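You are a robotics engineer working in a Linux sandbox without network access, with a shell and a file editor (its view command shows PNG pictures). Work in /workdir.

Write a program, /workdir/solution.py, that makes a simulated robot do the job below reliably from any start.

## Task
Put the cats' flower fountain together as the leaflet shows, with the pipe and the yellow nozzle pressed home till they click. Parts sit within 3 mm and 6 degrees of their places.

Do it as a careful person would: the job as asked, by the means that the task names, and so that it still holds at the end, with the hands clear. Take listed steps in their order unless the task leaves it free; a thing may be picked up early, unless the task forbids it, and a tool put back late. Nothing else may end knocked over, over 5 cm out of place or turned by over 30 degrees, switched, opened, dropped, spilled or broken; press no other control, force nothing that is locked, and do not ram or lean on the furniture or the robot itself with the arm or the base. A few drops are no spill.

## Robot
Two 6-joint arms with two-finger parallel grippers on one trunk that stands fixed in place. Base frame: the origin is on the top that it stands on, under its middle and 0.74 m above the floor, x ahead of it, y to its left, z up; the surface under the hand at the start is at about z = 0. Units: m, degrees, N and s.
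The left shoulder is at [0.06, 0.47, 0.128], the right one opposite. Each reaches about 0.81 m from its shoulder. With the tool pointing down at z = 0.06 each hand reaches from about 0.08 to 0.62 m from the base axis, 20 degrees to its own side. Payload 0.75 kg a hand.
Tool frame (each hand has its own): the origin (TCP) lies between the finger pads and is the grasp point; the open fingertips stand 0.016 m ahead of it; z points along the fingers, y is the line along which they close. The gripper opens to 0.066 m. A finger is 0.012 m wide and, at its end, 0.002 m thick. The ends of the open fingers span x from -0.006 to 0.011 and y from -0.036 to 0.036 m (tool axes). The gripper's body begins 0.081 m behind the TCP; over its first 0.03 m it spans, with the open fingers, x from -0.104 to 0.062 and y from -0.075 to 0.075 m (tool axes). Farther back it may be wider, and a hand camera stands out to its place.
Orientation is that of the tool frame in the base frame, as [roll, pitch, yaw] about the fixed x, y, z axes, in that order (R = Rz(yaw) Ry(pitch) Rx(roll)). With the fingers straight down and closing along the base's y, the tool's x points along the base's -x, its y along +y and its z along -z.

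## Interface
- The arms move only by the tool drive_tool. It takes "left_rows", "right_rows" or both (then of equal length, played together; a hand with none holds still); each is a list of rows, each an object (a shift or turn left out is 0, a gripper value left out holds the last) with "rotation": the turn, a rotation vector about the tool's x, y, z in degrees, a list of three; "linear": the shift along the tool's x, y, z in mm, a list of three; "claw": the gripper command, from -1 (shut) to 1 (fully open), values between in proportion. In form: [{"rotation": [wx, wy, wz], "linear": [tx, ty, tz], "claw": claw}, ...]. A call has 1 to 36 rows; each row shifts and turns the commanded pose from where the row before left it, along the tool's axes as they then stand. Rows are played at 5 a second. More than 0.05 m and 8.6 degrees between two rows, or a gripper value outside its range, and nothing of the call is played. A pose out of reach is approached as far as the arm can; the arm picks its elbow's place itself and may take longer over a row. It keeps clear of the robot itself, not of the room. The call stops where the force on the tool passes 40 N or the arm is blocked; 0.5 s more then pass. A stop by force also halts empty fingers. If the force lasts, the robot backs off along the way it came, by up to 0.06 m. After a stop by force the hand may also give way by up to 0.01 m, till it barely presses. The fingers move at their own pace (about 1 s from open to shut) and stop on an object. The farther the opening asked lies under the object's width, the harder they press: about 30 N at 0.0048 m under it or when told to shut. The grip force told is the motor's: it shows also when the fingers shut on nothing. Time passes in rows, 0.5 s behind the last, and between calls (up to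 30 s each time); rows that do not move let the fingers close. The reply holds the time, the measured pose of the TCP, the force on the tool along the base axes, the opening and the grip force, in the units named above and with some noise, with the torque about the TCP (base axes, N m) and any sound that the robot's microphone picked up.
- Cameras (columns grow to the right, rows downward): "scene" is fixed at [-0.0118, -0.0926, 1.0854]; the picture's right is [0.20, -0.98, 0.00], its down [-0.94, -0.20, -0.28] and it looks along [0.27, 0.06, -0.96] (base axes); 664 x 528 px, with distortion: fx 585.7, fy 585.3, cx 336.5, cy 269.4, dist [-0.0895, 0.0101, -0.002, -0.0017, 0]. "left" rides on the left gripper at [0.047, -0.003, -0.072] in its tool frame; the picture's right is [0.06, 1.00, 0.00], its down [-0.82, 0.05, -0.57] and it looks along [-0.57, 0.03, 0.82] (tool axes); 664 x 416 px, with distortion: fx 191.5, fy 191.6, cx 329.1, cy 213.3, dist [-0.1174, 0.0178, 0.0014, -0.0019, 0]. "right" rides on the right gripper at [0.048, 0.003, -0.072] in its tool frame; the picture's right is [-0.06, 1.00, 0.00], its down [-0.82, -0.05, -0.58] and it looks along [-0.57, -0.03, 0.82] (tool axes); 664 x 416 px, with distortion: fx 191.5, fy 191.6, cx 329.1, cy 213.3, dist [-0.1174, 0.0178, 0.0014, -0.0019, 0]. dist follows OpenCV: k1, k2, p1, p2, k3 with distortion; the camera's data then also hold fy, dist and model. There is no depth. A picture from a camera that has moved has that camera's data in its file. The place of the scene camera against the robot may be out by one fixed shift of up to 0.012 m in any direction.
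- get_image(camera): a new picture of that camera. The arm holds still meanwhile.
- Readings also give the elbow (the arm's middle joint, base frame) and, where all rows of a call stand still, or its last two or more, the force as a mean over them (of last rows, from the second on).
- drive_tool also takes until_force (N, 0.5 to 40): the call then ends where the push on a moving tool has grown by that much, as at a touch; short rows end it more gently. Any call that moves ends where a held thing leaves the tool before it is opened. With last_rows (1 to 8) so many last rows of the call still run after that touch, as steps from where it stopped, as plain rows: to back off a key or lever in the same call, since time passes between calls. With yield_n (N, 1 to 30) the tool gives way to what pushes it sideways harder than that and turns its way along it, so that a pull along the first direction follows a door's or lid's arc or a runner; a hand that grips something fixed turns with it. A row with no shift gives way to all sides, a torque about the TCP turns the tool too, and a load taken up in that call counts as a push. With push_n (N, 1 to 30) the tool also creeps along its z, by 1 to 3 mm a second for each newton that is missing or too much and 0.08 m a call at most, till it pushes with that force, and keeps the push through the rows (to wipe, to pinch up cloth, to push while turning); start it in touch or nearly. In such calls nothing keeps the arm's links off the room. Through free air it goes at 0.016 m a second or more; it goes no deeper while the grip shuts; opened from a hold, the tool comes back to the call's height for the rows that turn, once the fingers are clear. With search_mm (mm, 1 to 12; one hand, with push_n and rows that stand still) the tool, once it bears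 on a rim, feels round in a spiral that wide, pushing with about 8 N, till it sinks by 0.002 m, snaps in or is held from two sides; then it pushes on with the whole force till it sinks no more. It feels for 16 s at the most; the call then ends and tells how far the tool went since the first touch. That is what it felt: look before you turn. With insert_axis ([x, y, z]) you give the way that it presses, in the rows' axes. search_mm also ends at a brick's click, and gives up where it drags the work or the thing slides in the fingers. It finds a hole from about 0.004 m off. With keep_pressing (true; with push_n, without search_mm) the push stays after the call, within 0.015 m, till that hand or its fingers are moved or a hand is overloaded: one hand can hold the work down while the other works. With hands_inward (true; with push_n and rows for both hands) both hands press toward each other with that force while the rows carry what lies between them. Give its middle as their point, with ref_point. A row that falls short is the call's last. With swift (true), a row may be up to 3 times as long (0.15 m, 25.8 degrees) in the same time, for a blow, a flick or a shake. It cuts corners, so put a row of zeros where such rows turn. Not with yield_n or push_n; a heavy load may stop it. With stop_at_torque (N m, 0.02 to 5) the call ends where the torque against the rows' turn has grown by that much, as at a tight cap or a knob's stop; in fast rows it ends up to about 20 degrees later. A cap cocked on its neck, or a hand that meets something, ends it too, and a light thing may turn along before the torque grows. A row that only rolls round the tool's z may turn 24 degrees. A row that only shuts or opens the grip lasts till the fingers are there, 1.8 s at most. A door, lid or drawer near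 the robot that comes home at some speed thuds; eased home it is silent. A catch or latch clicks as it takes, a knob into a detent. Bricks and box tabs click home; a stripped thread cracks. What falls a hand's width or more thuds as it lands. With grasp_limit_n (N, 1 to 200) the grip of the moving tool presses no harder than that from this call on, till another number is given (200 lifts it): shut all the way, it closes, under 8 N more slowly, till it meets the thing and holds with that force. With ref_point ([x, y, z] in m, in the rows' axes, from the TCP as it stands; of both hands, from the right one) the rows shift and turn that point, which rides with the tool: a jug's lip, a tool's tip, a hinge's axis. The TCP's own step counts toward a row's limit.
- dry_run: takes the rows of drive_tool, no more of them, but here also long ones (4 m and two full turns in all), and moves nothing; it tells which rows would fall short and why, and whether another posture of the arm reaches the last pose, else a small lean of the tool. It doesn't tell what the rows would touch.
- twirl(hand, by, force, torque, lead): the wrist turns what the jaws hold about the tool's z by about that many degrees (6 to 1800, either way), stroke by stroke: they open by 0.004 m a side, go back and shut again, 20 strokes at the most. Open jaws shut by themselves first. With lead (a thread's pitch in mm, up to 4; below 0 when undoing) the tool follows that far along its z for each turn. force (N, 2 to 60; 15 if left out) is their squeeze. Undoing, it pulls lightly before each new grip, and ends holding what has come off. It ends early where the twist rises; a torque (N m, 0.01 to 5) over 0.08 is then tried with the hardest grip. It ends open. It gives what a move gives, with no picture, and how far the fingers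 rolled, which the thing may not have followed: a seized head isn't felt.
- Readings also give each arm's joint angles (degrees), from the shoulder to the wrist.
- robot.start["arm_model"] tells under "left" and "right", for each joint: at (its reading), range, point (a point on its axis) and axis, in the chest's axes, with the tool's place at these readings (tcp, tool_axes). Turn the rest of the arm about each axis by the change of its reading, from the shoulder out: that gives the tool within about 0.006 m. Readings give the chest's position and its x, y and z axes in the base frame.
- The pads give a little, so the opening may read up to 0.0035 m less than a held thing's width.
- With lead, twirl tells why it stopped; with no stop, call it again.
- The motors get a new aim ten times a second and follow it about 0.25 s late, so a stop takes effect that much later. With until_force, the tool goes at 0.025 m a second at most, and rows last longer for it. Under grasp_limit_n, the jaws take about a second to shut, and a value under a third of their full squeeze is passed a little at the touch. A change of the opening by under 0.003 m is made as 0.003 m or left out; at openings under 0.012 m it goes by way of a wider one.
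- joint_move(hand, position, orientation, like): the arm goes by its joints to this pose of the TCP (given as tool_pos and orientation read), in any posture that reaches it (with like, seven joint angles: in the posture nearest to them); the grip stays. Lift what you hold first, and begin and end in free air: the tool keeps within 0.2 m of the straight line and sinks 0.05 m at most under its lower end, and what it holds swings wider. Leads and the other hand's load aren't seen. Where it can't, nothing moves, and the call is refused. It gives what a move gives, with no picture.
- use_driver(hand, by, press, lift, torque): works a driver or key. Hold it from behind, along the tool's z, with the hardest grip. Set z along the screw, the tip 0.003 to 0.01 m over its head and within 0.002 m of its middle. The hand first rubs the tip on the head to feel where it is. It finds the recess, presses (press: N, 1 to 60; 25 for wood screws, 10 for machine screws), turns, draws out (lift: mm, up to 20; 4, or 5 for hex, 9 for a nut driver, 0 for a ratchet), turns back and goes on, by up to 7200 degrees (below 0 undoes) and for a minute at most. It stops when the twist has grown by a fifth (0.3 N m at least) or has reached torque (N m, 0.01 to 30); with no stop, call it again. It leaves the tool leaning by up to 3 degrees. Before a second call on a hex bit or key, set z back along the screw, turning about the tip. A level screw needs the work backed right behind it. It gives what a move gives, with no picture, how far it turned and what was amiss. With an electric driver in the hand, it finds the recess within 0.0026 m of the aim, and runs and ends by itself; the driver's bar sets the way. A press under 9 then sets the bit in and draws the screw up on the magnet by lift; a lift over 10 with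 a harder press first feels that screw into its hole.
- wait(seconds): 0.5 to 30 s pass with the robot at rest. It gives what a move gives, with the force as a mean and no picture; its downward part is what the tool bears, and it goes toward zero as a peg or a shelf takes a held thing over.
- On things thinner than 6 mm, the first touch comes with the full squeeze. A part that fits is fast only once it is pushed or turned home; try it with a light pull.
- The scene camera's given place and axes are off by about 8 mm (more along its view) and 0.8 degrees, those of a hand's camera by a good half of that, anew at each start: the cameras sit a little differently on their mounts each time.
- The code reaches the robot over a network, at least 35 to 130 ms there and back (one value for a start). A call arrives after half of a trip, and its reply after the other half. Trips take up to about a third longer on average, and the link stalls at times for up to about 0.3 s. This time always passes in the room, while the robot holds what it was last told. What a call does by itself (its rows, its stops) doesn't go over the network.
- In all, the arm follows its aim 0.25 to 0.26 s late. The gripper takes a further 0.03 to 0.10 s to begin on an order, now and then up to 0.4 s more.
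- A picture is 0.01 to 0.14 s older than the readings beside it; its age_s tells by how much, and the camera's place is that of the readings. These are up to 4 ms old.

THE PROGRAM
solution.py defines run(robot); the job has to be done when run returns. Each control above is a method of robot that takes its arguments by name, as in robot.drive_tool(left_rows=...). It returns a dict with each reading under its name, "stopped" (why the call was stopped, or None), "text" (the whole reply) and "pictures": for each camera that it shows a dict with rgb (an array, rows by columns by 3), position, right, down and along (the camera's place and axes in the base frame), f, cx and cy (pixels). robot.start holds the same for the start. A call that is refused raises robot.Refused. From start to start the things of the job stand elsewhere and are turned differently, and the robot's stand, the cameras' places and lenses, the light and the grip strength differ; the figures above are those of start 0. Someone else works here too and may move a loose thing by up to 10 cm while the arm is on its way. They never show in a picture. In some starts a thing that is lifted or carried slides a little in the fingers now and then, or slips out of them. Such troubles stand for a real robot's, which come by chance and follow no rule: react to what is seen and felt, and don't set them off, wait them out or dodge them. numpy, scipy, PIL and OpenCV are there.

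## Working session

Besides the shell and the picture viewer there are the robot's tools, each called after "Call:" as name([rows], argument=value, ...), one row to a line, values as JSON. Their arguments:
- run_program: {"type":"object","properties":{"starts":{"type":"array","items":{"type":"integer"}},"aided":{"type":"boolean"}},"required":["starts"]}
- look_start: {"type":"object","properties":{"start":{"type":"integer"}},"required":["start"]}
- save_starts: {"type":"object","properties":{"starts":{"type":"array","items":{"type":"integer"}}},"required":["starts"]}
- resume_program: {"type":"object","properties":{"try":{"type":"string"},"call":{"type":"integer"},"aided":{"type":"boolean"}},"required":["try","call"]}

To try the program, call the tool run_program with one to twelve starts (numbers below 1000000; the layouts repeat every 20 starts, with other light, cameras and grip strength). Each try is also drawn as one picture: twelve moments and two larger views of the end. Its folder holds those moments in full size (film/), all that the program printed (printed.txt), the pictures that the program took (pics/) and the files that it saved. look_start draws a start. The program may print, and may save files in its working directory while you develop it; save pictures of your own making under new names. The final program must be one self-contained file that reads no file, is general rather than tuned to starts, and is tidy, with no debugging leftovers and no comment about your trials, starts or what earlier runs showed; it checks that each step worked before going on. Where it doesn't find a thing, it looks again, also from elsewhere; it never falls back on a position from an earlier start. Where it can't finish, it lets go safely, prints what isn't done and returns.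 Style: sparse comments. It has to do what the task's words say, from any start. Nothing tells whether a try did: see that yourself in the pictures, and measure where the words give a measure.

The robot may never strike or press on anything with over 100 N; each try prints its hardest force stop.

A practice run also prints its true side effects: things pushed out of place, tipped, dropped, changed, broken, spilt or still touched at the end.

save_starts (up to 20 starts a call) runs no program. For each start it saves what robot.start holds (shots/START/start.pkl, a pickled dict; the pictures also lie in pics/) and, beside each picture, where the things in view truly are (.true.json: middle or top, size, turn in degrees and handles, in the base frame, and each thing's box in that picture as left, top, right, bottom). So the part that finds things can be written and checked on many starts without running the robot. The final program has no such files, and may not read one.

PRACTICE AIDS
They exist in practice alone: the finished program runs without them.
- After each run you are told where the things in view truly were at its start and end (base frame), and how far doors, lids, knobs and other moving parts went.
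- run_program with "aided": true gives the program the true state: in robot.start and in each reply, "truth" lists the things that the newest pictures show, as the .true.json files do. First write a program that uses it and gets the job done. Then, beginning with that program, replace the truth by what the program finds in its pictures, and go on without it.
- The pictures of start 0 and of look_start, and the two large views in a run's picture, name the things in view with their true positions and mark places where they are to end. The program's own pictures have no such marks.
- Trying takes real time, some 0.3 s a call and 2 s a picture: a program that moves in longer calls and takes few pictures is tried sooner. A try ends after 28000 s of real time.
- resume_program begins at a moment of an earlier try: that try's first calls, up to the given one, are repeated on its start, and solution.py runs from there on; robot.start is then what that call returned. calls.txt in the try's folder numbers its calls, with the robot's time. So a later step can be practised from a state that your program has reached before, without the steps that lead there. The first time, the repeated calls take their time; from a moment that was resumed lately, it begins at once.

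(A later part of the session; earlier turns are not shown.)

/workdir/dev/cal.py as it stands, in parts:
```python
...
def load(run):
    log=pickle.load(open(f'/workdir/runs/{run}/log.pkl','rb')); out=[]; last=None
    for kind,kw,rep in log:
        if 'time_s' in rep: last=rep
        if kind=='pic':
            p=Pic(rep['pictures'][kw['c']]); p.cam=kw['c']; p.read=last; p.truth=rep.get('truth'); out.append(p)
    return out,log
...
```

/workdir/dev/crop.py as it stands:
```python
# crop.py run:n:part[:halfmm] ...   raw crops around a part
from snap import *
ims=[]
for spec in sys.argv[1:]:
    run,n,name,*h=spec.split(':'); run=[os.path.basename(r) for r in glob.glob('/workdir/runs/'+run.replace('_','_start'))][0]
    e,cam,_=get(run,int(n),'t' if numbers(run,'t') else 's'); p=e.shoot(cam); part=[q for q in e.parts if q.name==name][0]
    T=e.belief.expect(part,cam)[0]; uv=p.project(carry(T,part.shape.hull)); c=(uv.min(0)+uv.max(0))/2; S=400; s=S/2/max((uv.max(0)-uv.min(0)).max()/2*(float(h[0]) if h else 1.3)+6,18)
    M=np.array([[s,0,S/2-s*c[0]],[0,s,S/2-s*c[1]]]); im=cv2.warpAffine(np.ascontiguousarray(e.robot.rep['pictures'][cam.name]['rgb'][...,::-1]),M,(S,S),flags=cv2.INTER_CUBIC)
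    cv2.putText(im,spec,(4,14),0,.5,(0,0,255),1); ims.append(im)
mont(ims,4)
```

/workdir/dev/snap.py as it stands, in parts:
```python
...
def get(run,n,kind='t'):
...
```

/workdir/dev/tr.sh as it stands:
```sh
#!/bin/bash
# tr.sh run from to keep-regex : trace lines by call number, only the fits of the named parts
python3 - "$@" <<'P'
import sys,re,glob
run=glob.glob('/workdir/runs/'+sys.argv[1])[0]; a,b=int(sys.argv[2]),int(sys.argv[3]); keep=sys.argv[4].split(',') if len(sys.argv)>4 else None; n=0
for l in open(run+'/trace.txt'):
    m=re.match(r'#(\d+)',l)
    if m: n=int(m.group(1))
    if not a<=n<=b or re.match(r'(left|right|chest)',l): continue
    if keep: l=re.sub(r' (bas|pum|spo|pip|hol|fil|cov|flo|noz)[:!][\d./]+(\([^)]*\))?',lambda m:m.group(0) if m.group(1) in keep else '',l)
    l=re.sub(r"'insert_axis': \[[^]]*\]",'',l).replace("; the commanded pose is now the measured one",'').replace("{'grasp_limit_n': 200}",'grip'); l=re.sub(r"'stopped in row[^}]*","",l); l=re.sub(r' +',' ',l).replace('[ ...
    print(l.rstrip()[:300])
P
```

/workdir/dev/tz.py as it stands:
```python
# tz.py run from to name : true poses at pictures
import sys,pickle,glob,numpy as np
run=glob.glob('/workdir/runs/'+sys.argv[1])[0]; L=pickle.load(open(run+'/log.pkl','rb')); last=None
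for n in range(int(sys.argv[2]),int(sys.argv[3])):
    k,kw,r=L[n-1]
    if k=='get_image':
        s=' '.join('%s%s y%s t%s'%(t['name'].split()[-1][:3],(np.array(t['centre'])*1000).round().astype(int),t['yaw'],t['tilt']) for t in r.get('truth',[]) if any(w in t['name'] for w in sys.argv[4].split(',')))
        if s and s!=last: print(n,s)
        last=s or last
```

View /workdir/runs/031_start203/film.png

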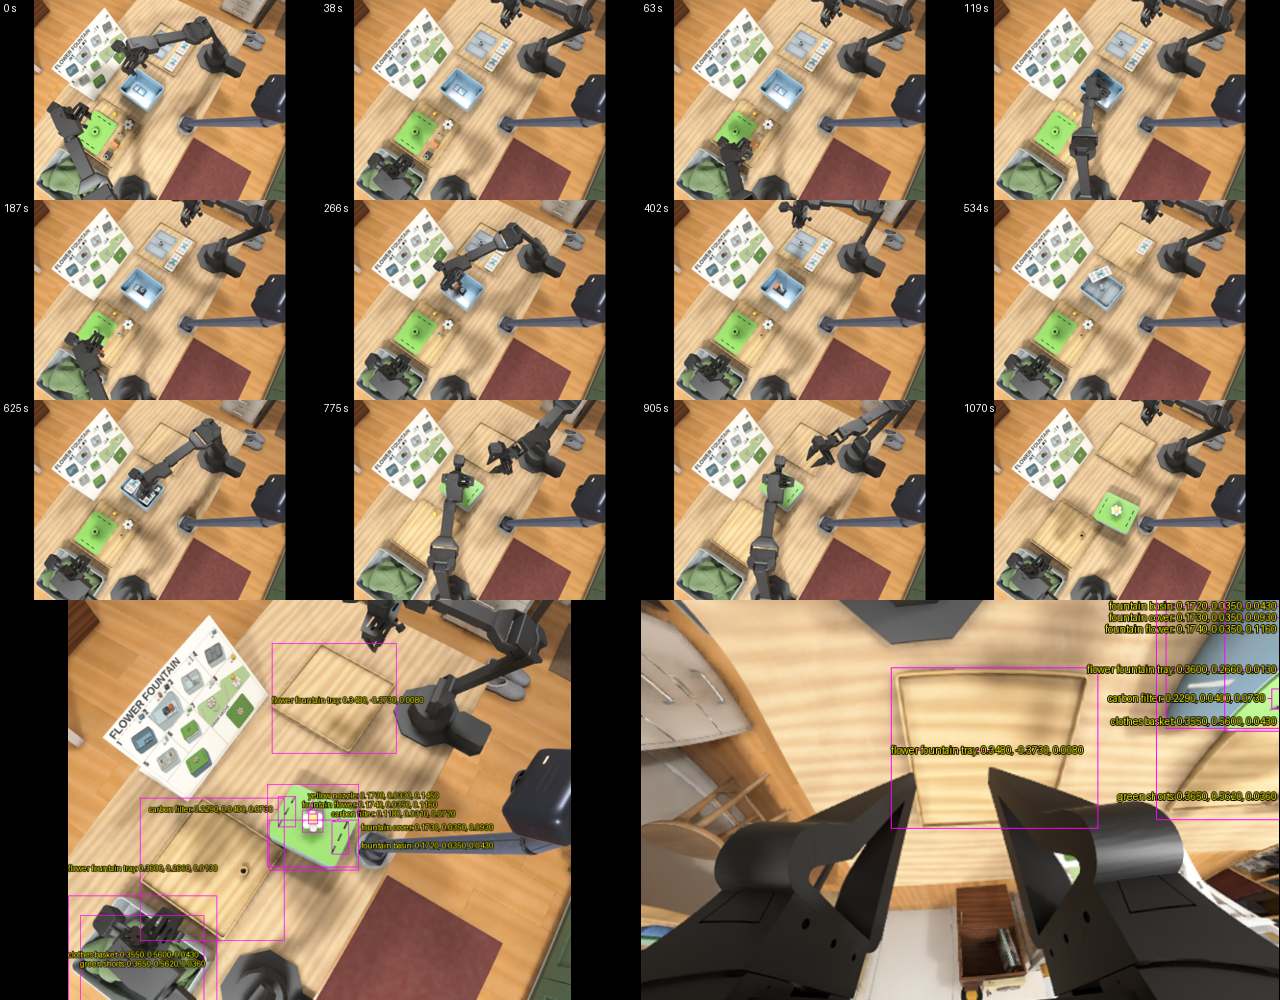

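```bash
cd /workdir; bash dev/tr.sh 031_start203 474 540 noz,pip | cut -c1-170; echo ...;  bash dev/tr.sh 031_start203 632 657 noz,pip | cut -c1-200; python3 dev/tz.py 031_start203 474 657 nozzle,pipe; python3 - <<'E'
import pickle
L=pickle.load(open('/workdir/runs/031_start203/log.pkl','rb'))
for n,(k,kw,r) in enumerate(L,1):
    if r.get('heard'): print(n,k,r['heard'],r['text'][-200:])
E
```

```text
#474 LEFT pip!0.53/27/0.8(10.8 0.6 0.1 y0.0 t0/0)
== seated flower [pic,pic] call 474
== seated -> True
== advance -> True
== advance nozzle call 474
== fetch nozzle call 474
== plan nozzle [326.8 -39.7 126.0]/-6 call 474
#475 t806.7 r 15 [266.4 -436.8 236.8] F [-4.0 1.9 -4.6] w41.0
#476 t809.5 l 11 [378.2 151.3 170.9] F [7.4 -7.9 0.2] w63.7
#477 t811.1 l 3 grip [377.9 151.5 170.5] F [7.7 -7.1 0.8] w35.6
#478 LEFT noz:0.94/46/0.9(10.8 2.0 -0.4 y0.0 t0/0)
#479 t814.1 l 11 [376.5 145.9 72.1] F [1.0 -1.0 3.4] w35.6
#480 LEFT noz:0.96/46/0.6(10.8 2.0 -0.4 y0.0 t0/0)
#481 t816.1 l 6 [376.6 150.0 36.4] F [1.2 -2.0 4.0] w35.6
#482 LEFT noz:0.89/45/0.4(10.8 2.0 -0.4 y0.0 t0/0)
#483 t817.9 l 5 [377.1 149.3 23.6] F [0.2 0.1 3.3] w35.6
#484 LEFT noz:0.89/44/1.1(10.8 2.0 -0.4 y0.0 t0/0)
#485 LEFT noz:0.89/44/0.9(10.9 2.0 -0.4 y0.0 t0/0)
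#486 t819.7 l 3 grip [376.7 148.5 23.5] F [1.9 -1.3 5.0] w21.1
#487 t821.7 l 7 [376.4 147.8 47.5] F [0.4 -1.0 -5.2] w21.1
#488 LEFT noz:0.96/23/0.7(10.8 2.1 -0.5 y0.0 t1/0)
#489 t824.3 l 9 [379.5 150.0 170.3] F [0.1 -0.5 -4.9] w21.1
== plan nozzle [326.8 -39.8 126.0]/-6 call 489
== put nozzle left call 489
#490 t829.7 r 18 [222.6 -180.3 248.3] F [1.1 -0.3 3.8] w41.0
#491 RIGHT pip!0.55/26/0.6(10.9 0.6 0.1 y0.0 t0/0) noz!0.55/18/0.2
#492 t832.8 l 11 [311.5 -49.1 173.6] F [-5.0 13.0 -3.6] w21.1
#493 LEFT pip!0.57/21/0.7(10.9 0.6 0.1 y0.0 t0/0) noz:0.92/23/0.6(11.5 1.1 1.1 y0.0 t1/1)
#494 RIGHT pip:0.61/26/0.4(10.9 0.6 0.1 y0.0 t0/0) noz:0.88/19/0.4(11.5 1.0 1.0 y0.0 t1/1)
#495 t834.6 l 3 [313.3 -48.0 166.0] F [6.6 -14.5 2.1] w21.1
#496 LEFT noz:0.92/23/0.5(11.5 1.0 0.1 y0.0 t0/0)
#497 RIGHT pip:0.71/26/0.5(10.9 0.6 0.1 y0.0 t0/0) noz:0.91/19/0.4(11.5 1.0 0.1 y0.0 t0/0)
#498 t836.4 l 3 [311.3 -49.0 159.6] F [0.4 -1.1 1.8] w21.1
#499 LEFT noz:0.84/23/0.4(11.4 0.9 0.2 y0.0 t0/0)
#500 RIGHT noz:0.86/18/0.4(11.4 0.9 0.1 y0.0 t0/0)
== align nozzle left 12.5 call 500
#501 t839.1 l 8 [313.3 -48.5 159.0] F [0.1 -2.3 4.3] w21.1
 miss [1.3 0.5 0.9]
#502 t841.3 l 8 [312.9 -48.5 157.7] F [-2.9 3.5 0.3] w21.1
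 miss [0.9 0.6 -0.4]
#503 t843.5 l 8 [311.8 -49.2 158.3] F [1.1 -2.8 2.9] w21.1
 miss [-0.1 -0.1 0.2]
== insert nozzle left [left,right] 0 call 503
#504 t845.1 l 5 [311.5 -49.5 154.8] F [-2.4 3.1 1.0] w21.1
#505 t846.5 l 4 [311.9 -50.0 154.3] F [2.8 -7.1 3.7] w21.1
#506 t848.3 l 6 [312.5 -51.2 153.1] F [2.1 -4.3 8.2] w21.1
#507 t849.7 l 4 [310.5 -47.7 152.3] F [-2.9 5.8 4.4] w21.1
#508 t851.0 l 4 [310.8 -48.5 151.8] F [-1.2 2.7 8.4] w21.1
#509 t852.4 l 4 [311.2 -48.8 151.3] F [0.3 0.6 12.3] w21.1
#510 t853.8 l 4 [311.3 -49.3 150.9] F [0.7 -1.8 16.1] w21.1
#511 t855.2 l 4 [311.7 -49.4 150.0] F [-1.8 4.8 17.1] w21.1
#512 t856.6 l 4 [312.1 -49.9 149.3] F [-0.2 1.8 19.9] w21.1
#513 t858.0 l 4 [312.1 -49.8 146.1] F [-0.4 3.7 19.9] w21.1
#514 t859.4 l 4 [312.1 -50.7 144.2] F [-1.6 3.5 24.6] w20.8
#515 t860.8 l 4 [312.3 -51.0 144.1] F [-0.6 0.6 33.3] w20.8
#516 t862.2 l 4 [312.3 -50.9 144.7] F [0.6 -0.5 0.9] w20.8
#517 LEFT
#518 RIGHT
== insert -> False
#519 t864.8 l 8 [311.9 -50.6 160.2] F [-4.2 9.4 -8.2] w20.8
#520 LEFT noz:0.95/18/2.7(12.7 0.6 -0.3 y0.0 t1/2)
#521 RIGHT
== align nozzle left 12.5 call 521
#522 t868.5 l 8 [310.6 -49.0 150.3] F [1.3 -3.6 3.1] w20.8
 miss [-0.9 -0.5 -3.3]
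#523 t870.7 l 8 [310.9 -48.1 153.5] F [-0.4 -0.4 1.4] w20.8
 miss [-0.6 0.5 -0.1]
#524 t872.9 l 8 [311.7 -49.0 151.7] F [0.4 -5.0 2.6] w20.8
 miss [0.2 -0.5 -1.9]
== insert nozzle left [left,right] 1 call 524
#525 t874.4 l 5 [311.5 -48.8 148.7] F [6.3 -13.5 0.8] w20.8
#526 t876.0 l 5 [311.6 -48.6 145.4] F [5.8 -12.0 0.4] w20.8
#527 t877.6 l 5 [311.7 -49.0 144.6] F [5.4 -11.1 3.9] w20.8
#528 t879.4 l 6 [311.8 -49.4 144.5] F [1.2 -0.9 5.1] w20.8
#529 t881.6 l 8 [312.4 -50.1 144.5] F [-1.5 2.6 4.0] w20.8
#530 t883.0 l 4 [310.8 -46.8 144.5] F [-2.7 5.9 1.7] w20.8
#531 t884.4 l 4 [310.8 -46.9 144.4] F [-1.3 2.9 7.2] w20.8
#532 t885.8 l 4 [310.9 -47.2 144.3] F [0.6 0.5 10.7] w20.8
#533 t887.2 l 4 [311.0 -47.9 144.3] F [-2.7 7.1 10.8] w20.8
#534 t888.6 l 4 [311.4 -48.9 144.1] F [-2.9 7.8 14.1] w20.8
#535 t890.0 l 4 [311.4 -49.1 144.0] F [-2.6 7.2 18.5] w20.8
#536 t891.4 l 4 [311.7 -49.4 144.0] F [-3.9 8.4 20.0] w20.8
#537 t892.8 l 4 [311.7 -49.5 144.0] F [0.7 -1.1 28.5] w20.8
#538 t894.2 l 4 [311.7 -49.5 144.0] F [-1.1 3.3 28.0] w20.8
#539 t895.6 l 4 [311.7 -49.6 144.0] F [-0.8 3.8 31.2] w20.8
#540 t896.9 l 4 [311.7 -49.6 144.0] F [-5.2 9.8 30.6] w20.8
...
#632 t1025.0 l 4 [309.3 -46.5 144.1] F [-4.1 10.4 19.3] w20.8
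#633 t1026.4 l 4 [309.4 -46.5 144.1] F [-2.6 3.9 24.6] w20.8
#634 t1027.8 l 4 [309.4 -46.5 144.0] F [-1.9 2.6 29.8] w20.8
#635 t1029.2 l 4 [309.4 -46.6 144.0] F [-3.6 7.4 29.0] w20.8
#636 t1030.6 l 4 [309.4 -46.6 144.0] F [-4.8 9.3 31.7] w20.8
#637 t1032.0 l 4 [309.4 -46.7 143.9] F [-1.2 2.0 38.2] w20.8
#638 t1033.3 l 4 [309.6 -46.9 144.8] F [-0.8 -1.0 -3.0] w20.8
#639 LEFT*0.98 noz:0.95/19/0.2(12.0 0.7 2.6 y0.0 t1/2)
#640 RIGHT
== insert -> False
#641 t1036.5 l 6 [309.7 -47.1 155.2] F [-1.2 1.1 -8.7] w20.8
#642 LEFT noz:0.88/19/0.3(11.5 0.5 1.1 y0.0 t1/2)
#643 RIGHT
== TROUBLE in put the nozzle does not go in
== TROUBLE in advance the nozzle does not go in
== advance nozzle call 643
== plan nozzle [324.0 -37.5 126.2]/-6 call 643
== set_down nozzle left [150.0 40.0 4.3]/-60 call 643
#644 t1044.8 r 18 [265.7 -434.9 238.4] F [-3.7 0.4 -4.4] w41.0
#645 t1046.0 l 3 [309.9 -47.7 167.2] F [-0.1 0.0 -9.3] w20.8
#646 t1051.6 l 25 [148.5 31.1 172.5] F [5.1 2.7 -2.5] w20.5
#647 LEFT noz:0.95/19/1.7(10.5 -0.5 0.5 y0.0 t2/13)
#648 t1054.0 l 15 [153.6 28.4 150.5] F [-0.6 9.8 -4.4] w20.5 stopped in row 7 (left hand): the force on the tool passed its limit at 49 N (the readings are from after the stop) HEARD snap
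#649 t1058.8 l 36 [153.4 27.5 150.1] F [-0.9 5.6 -1.2] w20.5 stopped in row 21 (left hand): the force on the tool passed its limit at 40 N (the readings are from after the stop)
== release left None call 649
#650 t1060.2 l 4 [153.4 28.0 150.2] F [2.9 1.5 -2.6] w20.5
#651 t1061.6 l 3 grip [149.3 28.6 149.5] F [1.3 0.8 -0.5] w35.6
#652 t1063.8 l 8 [143.2 29.2 177.3] F [0.9 -0.2 -4.8] w35.6
#653 LEFT noz:0.91/33/4.2*0.04(4.7 -1.0 1.7 y0.0 t4/4)
#654 t1065.5 l 3 [140.8 28.9 192.5] F [1.1 3.7 -4.9] w35.6
#655 LEFT noz:0.96/40/1.2(5.2 -0.9 0.8 y0.0 t6/4)
== advance -> False
== advance nozzle call 655
== seated nozzle [] call 655
== seated -> True
== advance -> True
#656 t1070.4 l 19 [269.0 439.6 232.9] F [-4.7 -1.0 -4.5] w35.6
474 pip[316 -41  85] y-54.0 t0 noz[379 153  14] y-91.0 t0
488 pip[316 -41  85] y-54.0 t0 noz[378 152  38] y-91.0 t0
491 pip[316 -41  85] y-54.0 t0 noz[381 155 162] y-91.0 t1
493 pip[316 -41  85] y-54.0 t0 noz[315 -41 162] y-70.0 t1
496 pip[316 -41  85] y-54.0 t0 noz[317 -40 155] y-70.0 t0
499 pip[316 -41  85] y-54.0 t0 noz[315 -41 149] y-70.0 t0
517 pip[316 -42  85] y-55.0 t1 noz[316 -43 138] y-72.0 t2
520 pip[315 -42 101] y-55.0 t1 noz[315 -43 154] y-71.0 t2
543 pip[315 -41  87] y-55.0 t0 noz[315 -41 140] y-72.0 t3
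546 pip[316 -41  96] y-55.0 t0 noz[316 -42 149] y-72.0 t3
566 pip[316 -42  87] y-55.0 t0 noz[316 -42 140] y-72.0 t4
569 pip[317 -42  97] y-55.0 t0 noz[317 -42 149] y-72.0 t4
570 pip[317 -42  97] y-55.0 t0 noz[317 -42 150] y-72.0 t4
588 pip[315 -41  86] y-55.0 t1 noz[315 -41 139] y-72.0 t4
591 pip[315 -41  96] y-55.0 t0 noz[315 -41 149] y-72.0 t4
612 pip[314 -38  86] y-56.0 t1 noz[314 -38 138] y-73.0 t4
613 pip[314 -38  86] y-56.0 t1 noz[314 -38 139] y-73.0 t4
615 pip[313 -38  98] y-56.0 t1 noz[313 -38 151] y-73.0 t4
639 pip[313 -38  86] y-56.0 t0 noz[313 -39 138] y-74.0 t2
640 pip[313 -38  86] y-56.0 t0 noz[313 -39 139] y-74.0 t2
642 pip[313 -39  96] y-56.0 t0 noz[313 -39 149] y-74.0 t2
647 pip[170  36 118] y46.0 t21 noz[153  39 168] y33.0 t13
653 pip[174  35  95] y45.0 t2 noz[173  33 145] y30.0 t4
189 drive_tool snap -0.5241, 0.429]
left joints allow a turn about the tool's z of: [170.0, -170.0]
chest position: [-0.0001, 0.0, 0.128]
chest axes: [[1.0, 0.0, 0.0002], [0.0, 1.0, 0.0], [-0.0002, 0.0, 1.0]]
heard: snap
648 drive_tool snap nap
stops so far: 1, the hardest at 49 N
stopped in row 7 (left hand): the force on the tool passed its limit at 49 N (the readings are from after the stop); the commanded pose is now the measured one
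```

```bash
cd /workdir; export OMP_NUM_THREADS=1; grep -n -A22 "^def finger_lines" src/p1_shapes.py; grep -n -A16 "^def hand_points" src/p1_shapes.py; cat > dev/noz5.py <<'E'
import pickle,glob,sys,numpy as np
from scipy.spatial.transform import Rotation as R
for run in sorted(sum((glob.glob('/workdir/runs/'+g) for g in sys.argv[1:]),[])):
    try: L=pickle.load(open(run+'/log.pkl','rb'))
    except Exception: continue
    sn=[n for n,(k,kw,r) in enumerate(L) if 'snap' in str(r.get('heard'))]
    if len(sn)<2: continue
    out=[]
    for s,name in ((sn[0],'riser pipe'),(sn[-1],'yellow nozzle')):
        h='left' if 'left_rows' in L[s][1] else 'right'; d={}; z=None
        for n,(k,kw,q) in enumerate(L[:s+4]):
            if h+'_tool_pos' in q: z=q[h+'_tool_pos'][2]*1e3
            if k=='get_image':
                for t in q.get('truth',[]):
                    if t['name']==name: d[n>s]=z-t['centre'][2]*1e3
        F=max(L[i][2].get(h+'_force',[0,0,0])[2] for i in range(s-3,s+1))
        out.append('%s F%4.0f slip %4.1f grip %4.1f'%(name[-4:],F,d[False]-d.get(True,np.nan),L[s][2][h+'_grasp_force']))
    print(run[-12:],*out,sep='  |  ')
E
python3 dev/noz5.py '02[1-5]*' '03*'; python3 dev/crop.py 031_203:499:nozzle:2.2 031_203:517:nozzle:2.2 031_203:500:nozzle:2.5 031_203:518:nozzle:2.5
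```

```text
286:def finger_lines(width, side):
287-    """The end of a finger, its inner edge and its outer edge, each by two points in the tool frame."""
288-    lines = np.array([[(8.2, 0, 16), (-1.6, 0, 16)], [(-1.6, 0, 16), (-21.85, 5.7, -40)],
289-                      [(19.7, 25.7, -40), (8.2, 2, 16)]])
290-    return (lines + width / 2 * Y) * (1, side, 1)
291-
292-
293-def finger_edges(width):
294-    rows = []
295-    for side in (1, -1):
296-        for (a, b), span in zip(finger_lines(width, side), ((0.2, 0.8, 5), (0.08, 0.7, 14), (0.55, 0.95, 14))):
297-            rows += [np.hstack([a + t * (b - a), side * (b - a) / norm(b - a), -Z, -Z, KEYS.index('dark'), 1])
298-                     for t in np.linspace(*span)]
299-    return np.array(rows)
300-
301-
302-@functools.lru_cache
303-def hand_points(width):
304-    """Points on the fingers, on the gripper's body and on its camera, in the tool frame."""
305-    fingers = [(x, side * (width / 2 + y), 16 - back)
306-               for back in (0, 5, 10, 16, 23, 31, 40, 48, 56, 66, 76, 86) for side in (1, -1)
307-               for x in (8.2 + 0.21 * back, 3 - 0.07 * back, -1.6 - 0.36 * back) for y in (0, 2 + 0.42 * back)]
308-    body = itertools.product(np.linspace(-104, 25, 12), np.linspace(-75, 75, 13), (-78, -111))
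303:def hand_points(width):
304-    """Points on the fingers, on the gripper's body and on its camera, in the tool frame."""
305-    fingers = [(x, side * (width / 2 + y), 16 - back)
306-               for back in (0, 5, 10, 16, 23, 31, 40, 48, 56, 66, 76, 86) for side in (1, -1)
307-               for x in (8.2 + 0.21 * back, 3 - 0.07 * back, -1.6 - 0.36 * back) for y in (0, 2 + 0.42 * back)]
308-    body = itertools.product(np.linspace(-104, 25, 12), np.linspace(-75, 75, 13), (-78, -111))
309-    camera = itertools.product((34, 45, 56, 68), np.linspace(-24, 24, 5), (-63, -80, -100))
310-    return np.array(fingers + list(body) + list(camera))Traceback (most recent call last):
  File "/workdir/dev/noz5.py", line 15, in <module>
    if t['name']==name: d[n>s]=z-t['centre'][2]*1e3
                               ~^~~~~~~~~~~~~~~~~~~
TypeError: unsupported operand type(s) for -: 'NoneType' and 'float'
```

View /tmp/a.png

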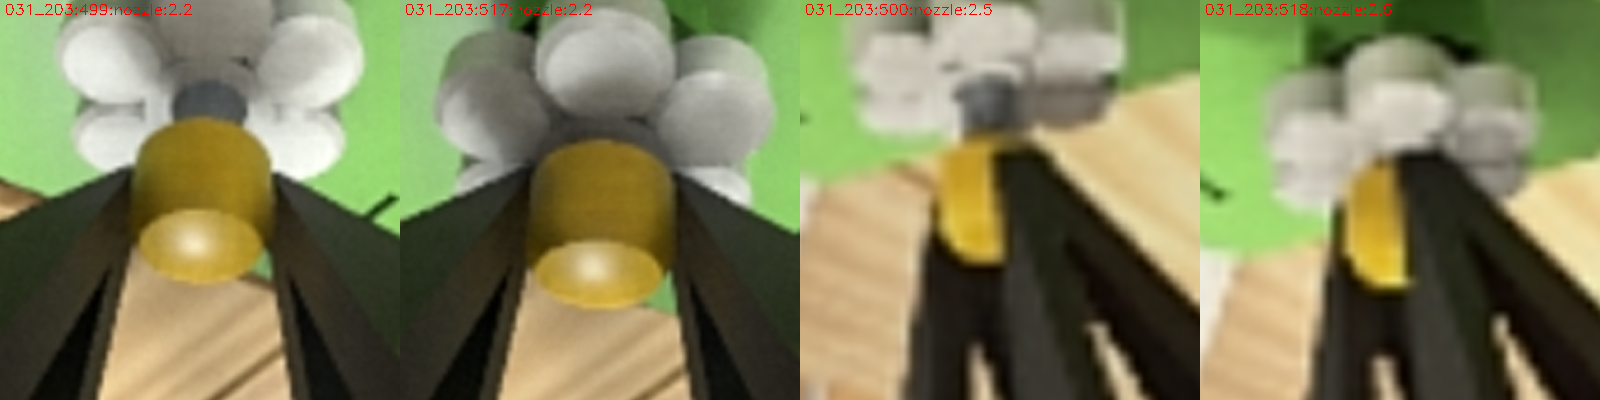

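```bash
cd /workdir; export OMP_NUM_THREADS=1; sed -i 's/d={}; z=None/d={}; z=0/' dev/noz5.py; python3 dev/noz5.py '02[1-5]*' '03*' | awk '{printf "%s%s", $0, (NR%2?"   ||   ":"\n")}' | sed 's/_start/_/g'; cat dev/x_press.py dev/x_cover.py; ls runs/031_start203/ck_* | tail -12
```

```text
021_127  |  pipe F  19 slip  0.6 grip 25.8  |  zzle F  16 slip  0.1 grip 25.6   ||   021_128  |  pipe F  18 slip -0.1 grip 32.6  |  zzle F  23 slip  0.3 grip 33.2
021_129  |  pipe F  22 slip  0.4 grip 33.4  |  zzle F  20 slip  0.2 grip 33.2   ||   021_130  |  pipe F  26 slip  0.3 grip 32.7  |  zzle F  18 slip  0.0 grip 32.9
021_131  |  pipe F  27 slip  1.0 grip 32.8  |  zzle F  18 slip  0.1 grip 33.0   ||   021_132  |  pipe F  19 slip  0.3 grip 25.9  |  zzle F  21 slip -0.7 grip 26.2
021_135  |  pipe F  18 slip  0.8 grip 29.1  |  zzle F  18 slip  1.4 grip 28.9   ||   021_136  |  pipe F  16 slip -0.1 grip 33.2  |  zzle F  19 slip -0.0 grip 32.7
021_138  |  pipe F  22 slip -0.2 grip 28.7  |  zzle F  15 slip -0.7 grip 29.0   ||   021_139  |  pipe F  20 slip  1.4 grip 26.2  |  zzle F  19 slip  0.0 grip 26.0
021_140  |  pipe F  21 slip  0.3 grip 32.9  |  zzle F  22 slip  0.3 grip 33.2   ||   021_141  |  pipe F  23 slip  0.5 grip 29.1  |  zzle F  19 slip  0.4 grip 28.5
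022_144  |  pipe F  23 slip -0.3 grip 27.9  |  zzle F  24 slip -0.4 grip 28.3   ||   022_145  |  pipe F  23 slip -0.4 grip 24.9  |  zzle F  20 slip  0.7 grip 24.5
022_146  |  pipe F  21 slip  0.2 grip 32.8  |  zzle F  16 slip  1.0 grip 33.1   ||   022_147  |  pipe F  21 slip -0.8 grip 28.5  |  zzle F  22 slip  1.0 grip 27.4
022_148  |  pipe F  20 slip -0.8 grip 32.5  |  zzle F  25 slip -0.1 grip 32.7   ||   022_149  |  pipe F  24 slip  1.1 grip 33.3  |  zzle F  19 slip -0.7 grip 33.2
022_150  |  pipe F  17 slip -0.8 grip 32.4  |  zzle F  18 slip -0.1 grip 33.3   ||   022_151  |  pipe F  20 slip  0.3 grip 33.3  |  zzle F  18 slip  0.1 grip 33.0
023_152  |  pipe F  19 slip -0.5 grip 29.5  |  zzle F  19 slip  1.5 grip 29.7   ||   023_153  |  pipe F  32 slip 17.2 grip 33.3  |  zzle F  23 slip -0.2 grip 32.6
023_156  |  pipe F  19 slip -0.4 grip 33.0  |  zzle F  26 slip -0.1 grip 32.9   ||   023_157  |  pipe F  17 slip -0.7 grip 31.4  |  zzle F  20 slip -1.0 grip 32.0
023_160  |  pipe F  22 slip -0.3 grip 33.0  |  zzle F  15 slip  0.2 grip 32.9   ||   024_163  |  pipe F  22 slip -0.1 grip 32.5  |  zzle F  19 slip  0.4 grip 33.1
024_164  |  pipe F  23 slip  0.5 grip 31.1  |  zzle F  19 slip  3.5 grip 31.1   ||   024_166  |  pipe F  22 slip -0.1 grip 32.8  |  zzle F  16 slip -0.2 grip 33.1
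024_169  |  pipe F  18 slip  1.2 grip 29.8  |  zzle F  18 slip  1.1 grip 28.9   ||   024_170  |  pipe F  21 slip  0.1 grip 32.9  |  zzle F  23 slip -0.3 grip 32.6
024_171  |  pipe F  22 slip -0.7 grip 33.3  |  zzle F  16 slip  0.4 grip 32.8   ||   025_173  |  pipe F  25 slip -0.6 grip 33.2  |  zzle F  23 slip  0.0 grip 32.7
025_174  |  pipe F  21 slip  0.6 grip 29.8  |  zzle F  23 slip  0.5 grip 29.7   ||   025_175  |  pipe F  21 slip  0.2 grip 27.7  |  zzle F  25 slip -0.5 grip 28.0
025_176  |  pipe F  24 slip  1.1 grip 32.7  |  zzle F  22 slip  0.0 grip 32.6   ||   025_177  |  pipe F  22 slip -0.2 grip 27.9  |  zzle F  20 slip  0.2 grip 28.1
025_178  |  pipe F  22 slip -0.3 grip 33.0  |  zzle F  18 slip  1.0 grip 33.2   ||   025_179  |  pipe F  21 slip  0.7 grip 32.9  |  zzle F  20 slip  0.2 grip 32.9
025_180  |  pipe F  19 slip  0.8 grip 32.8  |  zzle F  21 slip -1.0 grip 33.4   ||   025_181  |  pipe F  21 slip  1.3 grip 32.4  |  zzle F  16 slip  0.3 grip 32.9
025_182  |  pipe F  16 slip  0.7 grip 33.1  |  zzle F  19 slip  0.1 grip 32.8   ||   025_183  |  pipe F  23 slip -0.6 grip 26.7  |  zzle F  17 slip -0.9 grip 27.0
030_172  |  pipe F  20 slip -0.8 grip 28.0  |  zzle F  21 slip  1.1 grip 27.9   ||   030_184  |  pipe F  21 slip  1.4 grip 23.4  |  zzle F  17 slip -0.1 grip 22.8
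030_185  |  pipe F  22 slip -0.1 grip 33.8  |  zzle F  19 slip  0.3 grip 33.0   ||   030_186  |  pipe F  18 slip  0.1 grip 27.4  |  zzle F  24 slip  0.8 grip 26.7
030_187  |  pipe F  20 slip  0.0 grip 33.2  |  zzle F  21 slip  0.0 grip 32.9   ||   030_188  |  pipe F  19 slip -1.3 grip 33.1  |  zzle F  22 slip -0.4 grip 32.8
030_189  |  pipe F  21 slip  0.7 grip 33.1  |  zzle F  14 slip  0.7 grip 32.8   ||   030_190  |  pipe F  23 slip  0.2 grip 33.1  |  zzle F  18 slip -0.0 grip 33.3
030_191  |  pipe F  22 slip -0.6 grip 33.1  |  zzle F  13 slip -0.3 grip 32.7   ||   030_192  |  pipe F  20 slip  0.1 grip 29.2  |  zzle F  22 slip  1.4 grip 30.0
030_193  |  pipe F  25 slip  0.3 grip 32.6  |  zzle F  22 slip -0.4 grip 33.1   ||   030_194  |  pipe F  19 slip  0.1 grip 30.7  |  zzle F  21 slip -0.2 grip 30.9
031_195  |  pipe F  23 slip -0.3 grip 32.5  |  zzle F  17 slip  0.7 grip 32.6   ||   031_196  |  pipe F  19 slip 13.3 grip 28.2  |  zzle F  22 slip  0.6 grip 28.5
031_197  |  pipe F  20 slip -1.4 grip 24.7  |  zzle F  23 slip  2.1 grip 24.1   ||   031_198  |  pipe F  23 slip  0.0 grip 30.0  |  zzle F  19 slip  0.9 grip 30.4
031_199  |  pipe F  25 slip  0.1 grip 32.9  |  zzle F  17 slip  0.4 grip 32.8   ||   031_202  |  pipe F  20 slip  1.2 grip 25.4  |  zzle F  18 slip  1.4 grip 26.1
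031_203  |  pipe F  25 slip  0.6 grip 23.6  |  zzle F   0 slip  nan grip 23.0   ||   031_205  |  pipe F  19 slip -0.2 grip 32.8  |  zzle F  21 slip  0.8 grip 33.5
031_209  |  pipe F  23 slip -0.5 grip 32.0  |  zzle F  20 slip  0.4 grip 31.7   ||   031_212  |  pipe F  21 slip  2.7 grip 30.7  |  zzle F  17 slip -0.1 grip 31.5
def resumed(job,part,arm,cameras,attempt):
    job.insert(part,arm,cameras,attempt)
    job.release(arm,job.basin)
def resumed(job,part,arm):
    _insert=Job.insert; _nudge=Job.nudge; res=[]
    def nudge(s,part,arm,cameras):
        res.append('%s'%(inv(s.seat(part))@part.world)[:3,3]); _nudge(s,part,arm,cameras)
    def insert(s,part,arm,cameras,attempt):
        for k in range(10):
            part.aside=ASIDE[k%6]; s.align(part,arm,56.5)
            ok=_insert(s,part,arm,cameras,0)
            off=(inv(s.seat(part))@part.world)[:3,3]
            res.append('%s%s\n'%('+' if ok else '-',off))
            arm.slide(shift(z=max(2, 59 - s.depth(part))) @ arm.tool.world, 3, touching=True)
            arm.load.loosen(spread(0.5, 0.7, 1.5, 1))
            s.watch(arm, cameras)
        print(''.join(res)); raise Trouble('done')
    Job.insert=insert; Job.nudge=nudge
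    try: job.put(part,arm)
    except Trouble as e: print(e)
runs/031_start203/ck_50_insert.pkl
runs/031_start203/ck_524_insert.pkl
runs/031_start203/ck_549_insert.pkl
runs/031_start203/ck_571_insert.pkl
runs/031_start203/ck_594_insert.pkl
runs/031_start203/ck_59_insert.pkl
runs/031_start203/ck_618_insert.pkl
runs/031_start203/ck_643_advance.pkl
runs/031_start203/ck_655_advance.pkl
runs/031_start203/ck_70_advance.pkl
runs/031_start203/ck_78_advance.pkl
runs/031_start203/ck_78_recover.pkl
```

```bash
cd /workdir; for r in 031_start196 023_start153; do n=$(grep -m1 "HEARD snap" runs/$r/trace.txt | sed 's/#\([0-9]*\).*/\1/'); bash dev/tr.sh $r $((n-32)) $((n+3)) pip | cut -c1-130; python3 dev/tz.py $r $((n-32)) $((n+4)) pipe,pump; done
```

```text
#155 t290.8 l 8 [269.5 237.3 77.2] F [0.2 -0.4 -5.9] w10.9
#156 LEFT pip:0.52/66/2.3(1.6 0.9 0.0 y0.0 t3/1)
#157 t293.6 l 8 [270.1 236.2 169.3] F [-1.8 -2.2 -4.5] w10.9
== plan pipe [343.3 -34.7 36.0]/-170 call 157
== put pipe left call 157
#158 t298.9 r 16 [212.6 -146.9 155.4] F [0.5 -1.8 2.5] w48.4
#159 RIGHT
#160 t302.7 l 13 [338.8 -41.9 167.9] F [-6.5 13.7 -5.2] w10.9
#161 LEFT pip:0.60/65/1.2(2.2 2.5 0.6 y0.0 t1/3)
#162 RIGHT pip!0.52/35/0.7(2.2 2.5 0.6 y0.0 t1/3)
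#163 t306.6 l 10 [340.3 -39.8 109.7] F [0.1 -1.1 3.5] w10.9
#164 LEFT pip:0.55/65/1.7(2.7 2.9 -0.0 y0.0 t0/4)
#165 RIGHT pip:0.60/33/1.4(2.9 2.6 0.7 y0.0 t1/4)
#166 t309.5 l 4 [341.4 -40.0 100.9] F [1.7 0.0 3.2] w10.9
#167 LEFT pip:0.55/62/0.7(2.2 2.3 0.1 y0.0 t0/3)
#168 RIGHT pip:0.59/33/1.4(3.3 2.1 0.2 y0.0 t0/3)
== align pipe left 14.5 call 168
#169 t312.9 l 8 [339.3 -39.2 97.1] F [0.1 -2.0 2.2] w10.9
 miss [-0.2 1.6 -1.5]
#170 t315.2 l 8 [340.9 -39.3 95.9] F [1.3 -4.5 3.5] w10.9
 miss [1.3 1.2 -2.7]
#171 t317.5 l 8 [337.0 -39.5 98.0] F [-2.4 3.9 1.6] w10.9
 miss [-2.3 1.1 -0.6]
#172 t319.7 l 8 [338.3 -41.3 99.5] F [-0.2 -2.4 3.2] w10.9
 miss [-1.0 -1.1 0.8]
#173 t321.9 l 8 [339.4 -39.3 97.4] F [1.6 -3.3 2.8] w10.9
 miss [-0.0 1.2 -1.2]
== insert pipe left [left,right] 0 call 173
#174 t323.6 l 5 [340.6 -41.2 97.0] F [-2.6 8.0 -1.0] w10.9
#175 t325.7 l 7 [339.1 -39.7 91.0] F [0.0 0.8 2.4] w10.9
#176 t327.3 l 5 [339.6 -40.7 89.9] F [0.0 0.2 3.4] w10.9
#177 t329.2 l 6 [339.6 -40.6 86.0] F [-3.4 6.0 2.6] w10.9
#178 t330.8 l 5 [339.9 -41.2 86.1] F [4.1 -8.8 6.0] w11.1
#179 t332.9 l 7 [340.0 -41.3 86.1] F [-1.4 2.6 9.8] w11.1
#180 t334.4 l 4 [339.3 -40.0 85.8] F [-1.9 2.5 4.7] w11.1
#181 t335.8 l 4 [339.5 -40.1 85.7] F [-3.9 8.0 8.7] w11.1
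#182 t337.2 l 4 [339.7 -40.5 85.5] F [-4.8 8.4 11.7] w11.1
#183 t338.7 l 4 [341.0 -41.9 84.8] F [0.8 -2.2 15.7] w10.9
#184 t340.1 l 4 [341.0 -41.9 84.6] F [-2.3 3.4 16.6] w10.9
#185 t341.6 l 4 [340.8 -41.8 83.7] F [-2.8 6.0 19.4] w10.9
#186 t343.1 l 4 [340.6 -41.7 80.9] F [-3.8 7.9 18.9] w11.1
#187 t344.5 l 4 [339.2 -39.8 70.8] F [-3.0 4.6 18.4] w11.1 HEARD snap
#188 t345.9 l 4 [339.5 -40.4 71.6] F [0.3 -3.4 0.9] w11.1
#189 LEFT pip!0.42/27/0.5(4.6 1.0 -13.5 y0.0 t1/0)
#190 RIGHT
== insert -> True
== release left basin call 190
156 pum[332 -37  27] y-170.0 t0 pip[273 240  81] y-87.0 t1
159 pum[332 -37  27] y-170.0 t0 pip[274 239 174] y-87.0 t1
161 pum[332 -37  27] y-170.0 t0 pip[340 -39 168] y-135.0 t3
164 pum[332 -37  27] y-170.0 t0 pip[341 -37 110] y-135.0 t4
165 pum[332 -37  27] y-170.0 t0 pip[341 -37 109] y-135.0 t4
167 pum[332 -37  27] y-170.0 t0 pip[343 -37 101] y-135.0 t3
168 pum[332 -37  27] y-170.0 t0 pip[342 -37 101] y-135.0 t3
189 pum[332 -37  27] y-170.0 t0 pip[339 -36  85] y-133.0 t0
#217 RIGHT pip:0.71/54/2.0*0.57(2.7 -12.3 2.4 y0.0 t4/0)
#218 LEFT pip!0.18/21/0.9(2.7 -12.3 3.4 y0.0 t4/0)
#219 t449.3 r 5 [350.0 -61.4 99.9] F [-7.1 -8.2 -0.6] w11.1
#220 RIGHT pip:0.63/44/0.4(3.1 -11.9 3.6 y0.0 t0/4)
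#221 LEFT pip!0.15/25/1.4(3.1 -11.9 2.6 y0.0 t0/4)
== align pipe right 14.5 call 221
#222 t453.2 r 8 [350.1 -60.7 95.9] F [1.3 1.8 6.1] w11.1
 miss [1.5 0.4 0.6]
#223 t455.4 r 8 [348.8 -60.3 95.4] F [-1.5 1.6 4.7] w11.1
 miss [-0.2 0.9 0.0]
#224 t457.7 r 8 [348.5 -62.1 94.2] F [0.2 2.9 3.3] w11.1
 miss [-0.5 -1.2 -1.1]
#225 t459.9 r 8 [348.8 -62.2 95.8] F [0.3 1.9 3.3] w11.1
 miss [-0.0 -1.2 0.5]
#226 t462.1 r 8 [349.4 -61.6 95.6] F [-0.1 1.1 3.1] w11.1
 miss [0.6 -0.6 0.3]
== insert pipe right [right,left] 0 call 226
#227 t463.8 r 5 [349.2 -60.2 94.8] F [2.6 1.2 6.9] w11.1
#228 t465.6 r 6 [349.7 -59.6 95.2] F [1.8 1.5 9.6] w11.1
#229 RIGHT pip:0.68/41/1.6(2.6 -12.2 3.7 y0.0 t1/4)
#230 LEFT pip!0.24/24/1.0(2.6 -12.3 3.7 y0.0 t1/4)
== insert -> False
#231 t467.8 r 3 [349.8 -59.0 97.2] F [-0.8 -1.8 -4.5] w11.1
#232 RIGHT pip!0.56/55/2.5(2.6 -12.9 3.6 y0.0 t1/4)
#233 LEFT pip!0.53/24/2.2(2.6 -12.9 2.6 y0.0 t1/4)
== align pipe right 14.5 call 233
#234 t471.6 r 8 [348.7 -60.7 95.0] F [-0.6 -0.1 2.6] w11.1
 miss [-0.3 -0.0 -0.2]
== insert pipe right [right,left] 1 call 234
#235 t473.2 r 5 [348.6 -60.9 94.0] F [-0.5 -0.9 6.7] w11.1
#236 t475.0 r 6 [349.0 -59.9 94.5] F [-0.6 -1.6 8.8] w11.1
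#237 t480.9 r 5 feel [348.7 -62.5 85.6] F [-0.5 0.0 4.1] w11.1 stopped in row 5 (right hand): it sank and bears again, or is held 
#238 t482.4 r 4 [348.1 -62.6 85.3] F [-3.1 -5.0 5.8] w11.1
#239 t483.8 r 4 [348.3 -62.2 84.9] F [-3.7 -6.6 10.1] w11.1
#240 t485.2 r 4 [348.8 -61.5 85.1] F [-0.4 -1.4 15.0] w11.1
#241 t486.7 r 4 [349.5 -60.6 84.8] F [-3.9 -5.0 17.7] w11.1
#242 t488.1 r 4 [349.9 -60.6 84.8] F [-4.9 -5.9 20.5] w11.1
#243 t489.5 r 4 [350.2 -60.6 84.4] F [0.4 -3.0 26.1] w11.1
#244 t491.0 r 4 [350.2 -60.7 83.9] F [-3.4 -4.7 23.7] w11.1
#245 t492.4 r 4 [350.0 -60.8 83.7] F [-3.3 -4.0 26.3] w11.1
#246 t493.9 r 4 [350.0 -60.8 83.5] F [-3.6 -5.0 28.3] w11.1
#247 t495.3 r 4 [349.8 -60.9 81.4] F [-2.1 -2.8 29.6] w11.1
#248 t496.7 r 4 [350.0 -60.9 76.2] F [1.0 -1.4 30.2] w11.1
#249 t498.1 r 4 [349.1 -61.5 66.5] F [1.3 -0.8 32.0] w11.1 HEARD snap
#250 t499.6 r 4 [349.7 -61.3 67.0] F [-4.0 -6.2 2.4] w11.1
#251 RIGHT pip!0.24/25/0.5(4.7 -10.5 -14.2 y0.0 t1/1)
#252 LEFT
== insert -> True
== release right basin call 252
217 pum[338 -61  27] y172.0 t0 pip[345 -62 112] y-71.0 t0
218 pum[338 -61  27] y172.0 t0 pip[345 -62 111] y-71.0 t0
220 pum[338 -61  27] y172.0 t0 pip[351 -59 100] y-70.0 t4
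221 pum[338 -61  27] y172.0 t0 pip[351 -59 101] y-70.0 t4
229 pum[339 -60  28] y172.0 t4 pip[351 -57  95] y-70.0 t4
232 pum[339 -61  27] y172.0 t0 pip[351 -56  97] y-70.0 t4
233 pum[339 -61  27] y172.0 t0 pip[351 -56  98] y-70.0 t4
251 pum[339 -60  27] y172.0 t1 pip[348 -61  85] y-70.0 t1
```

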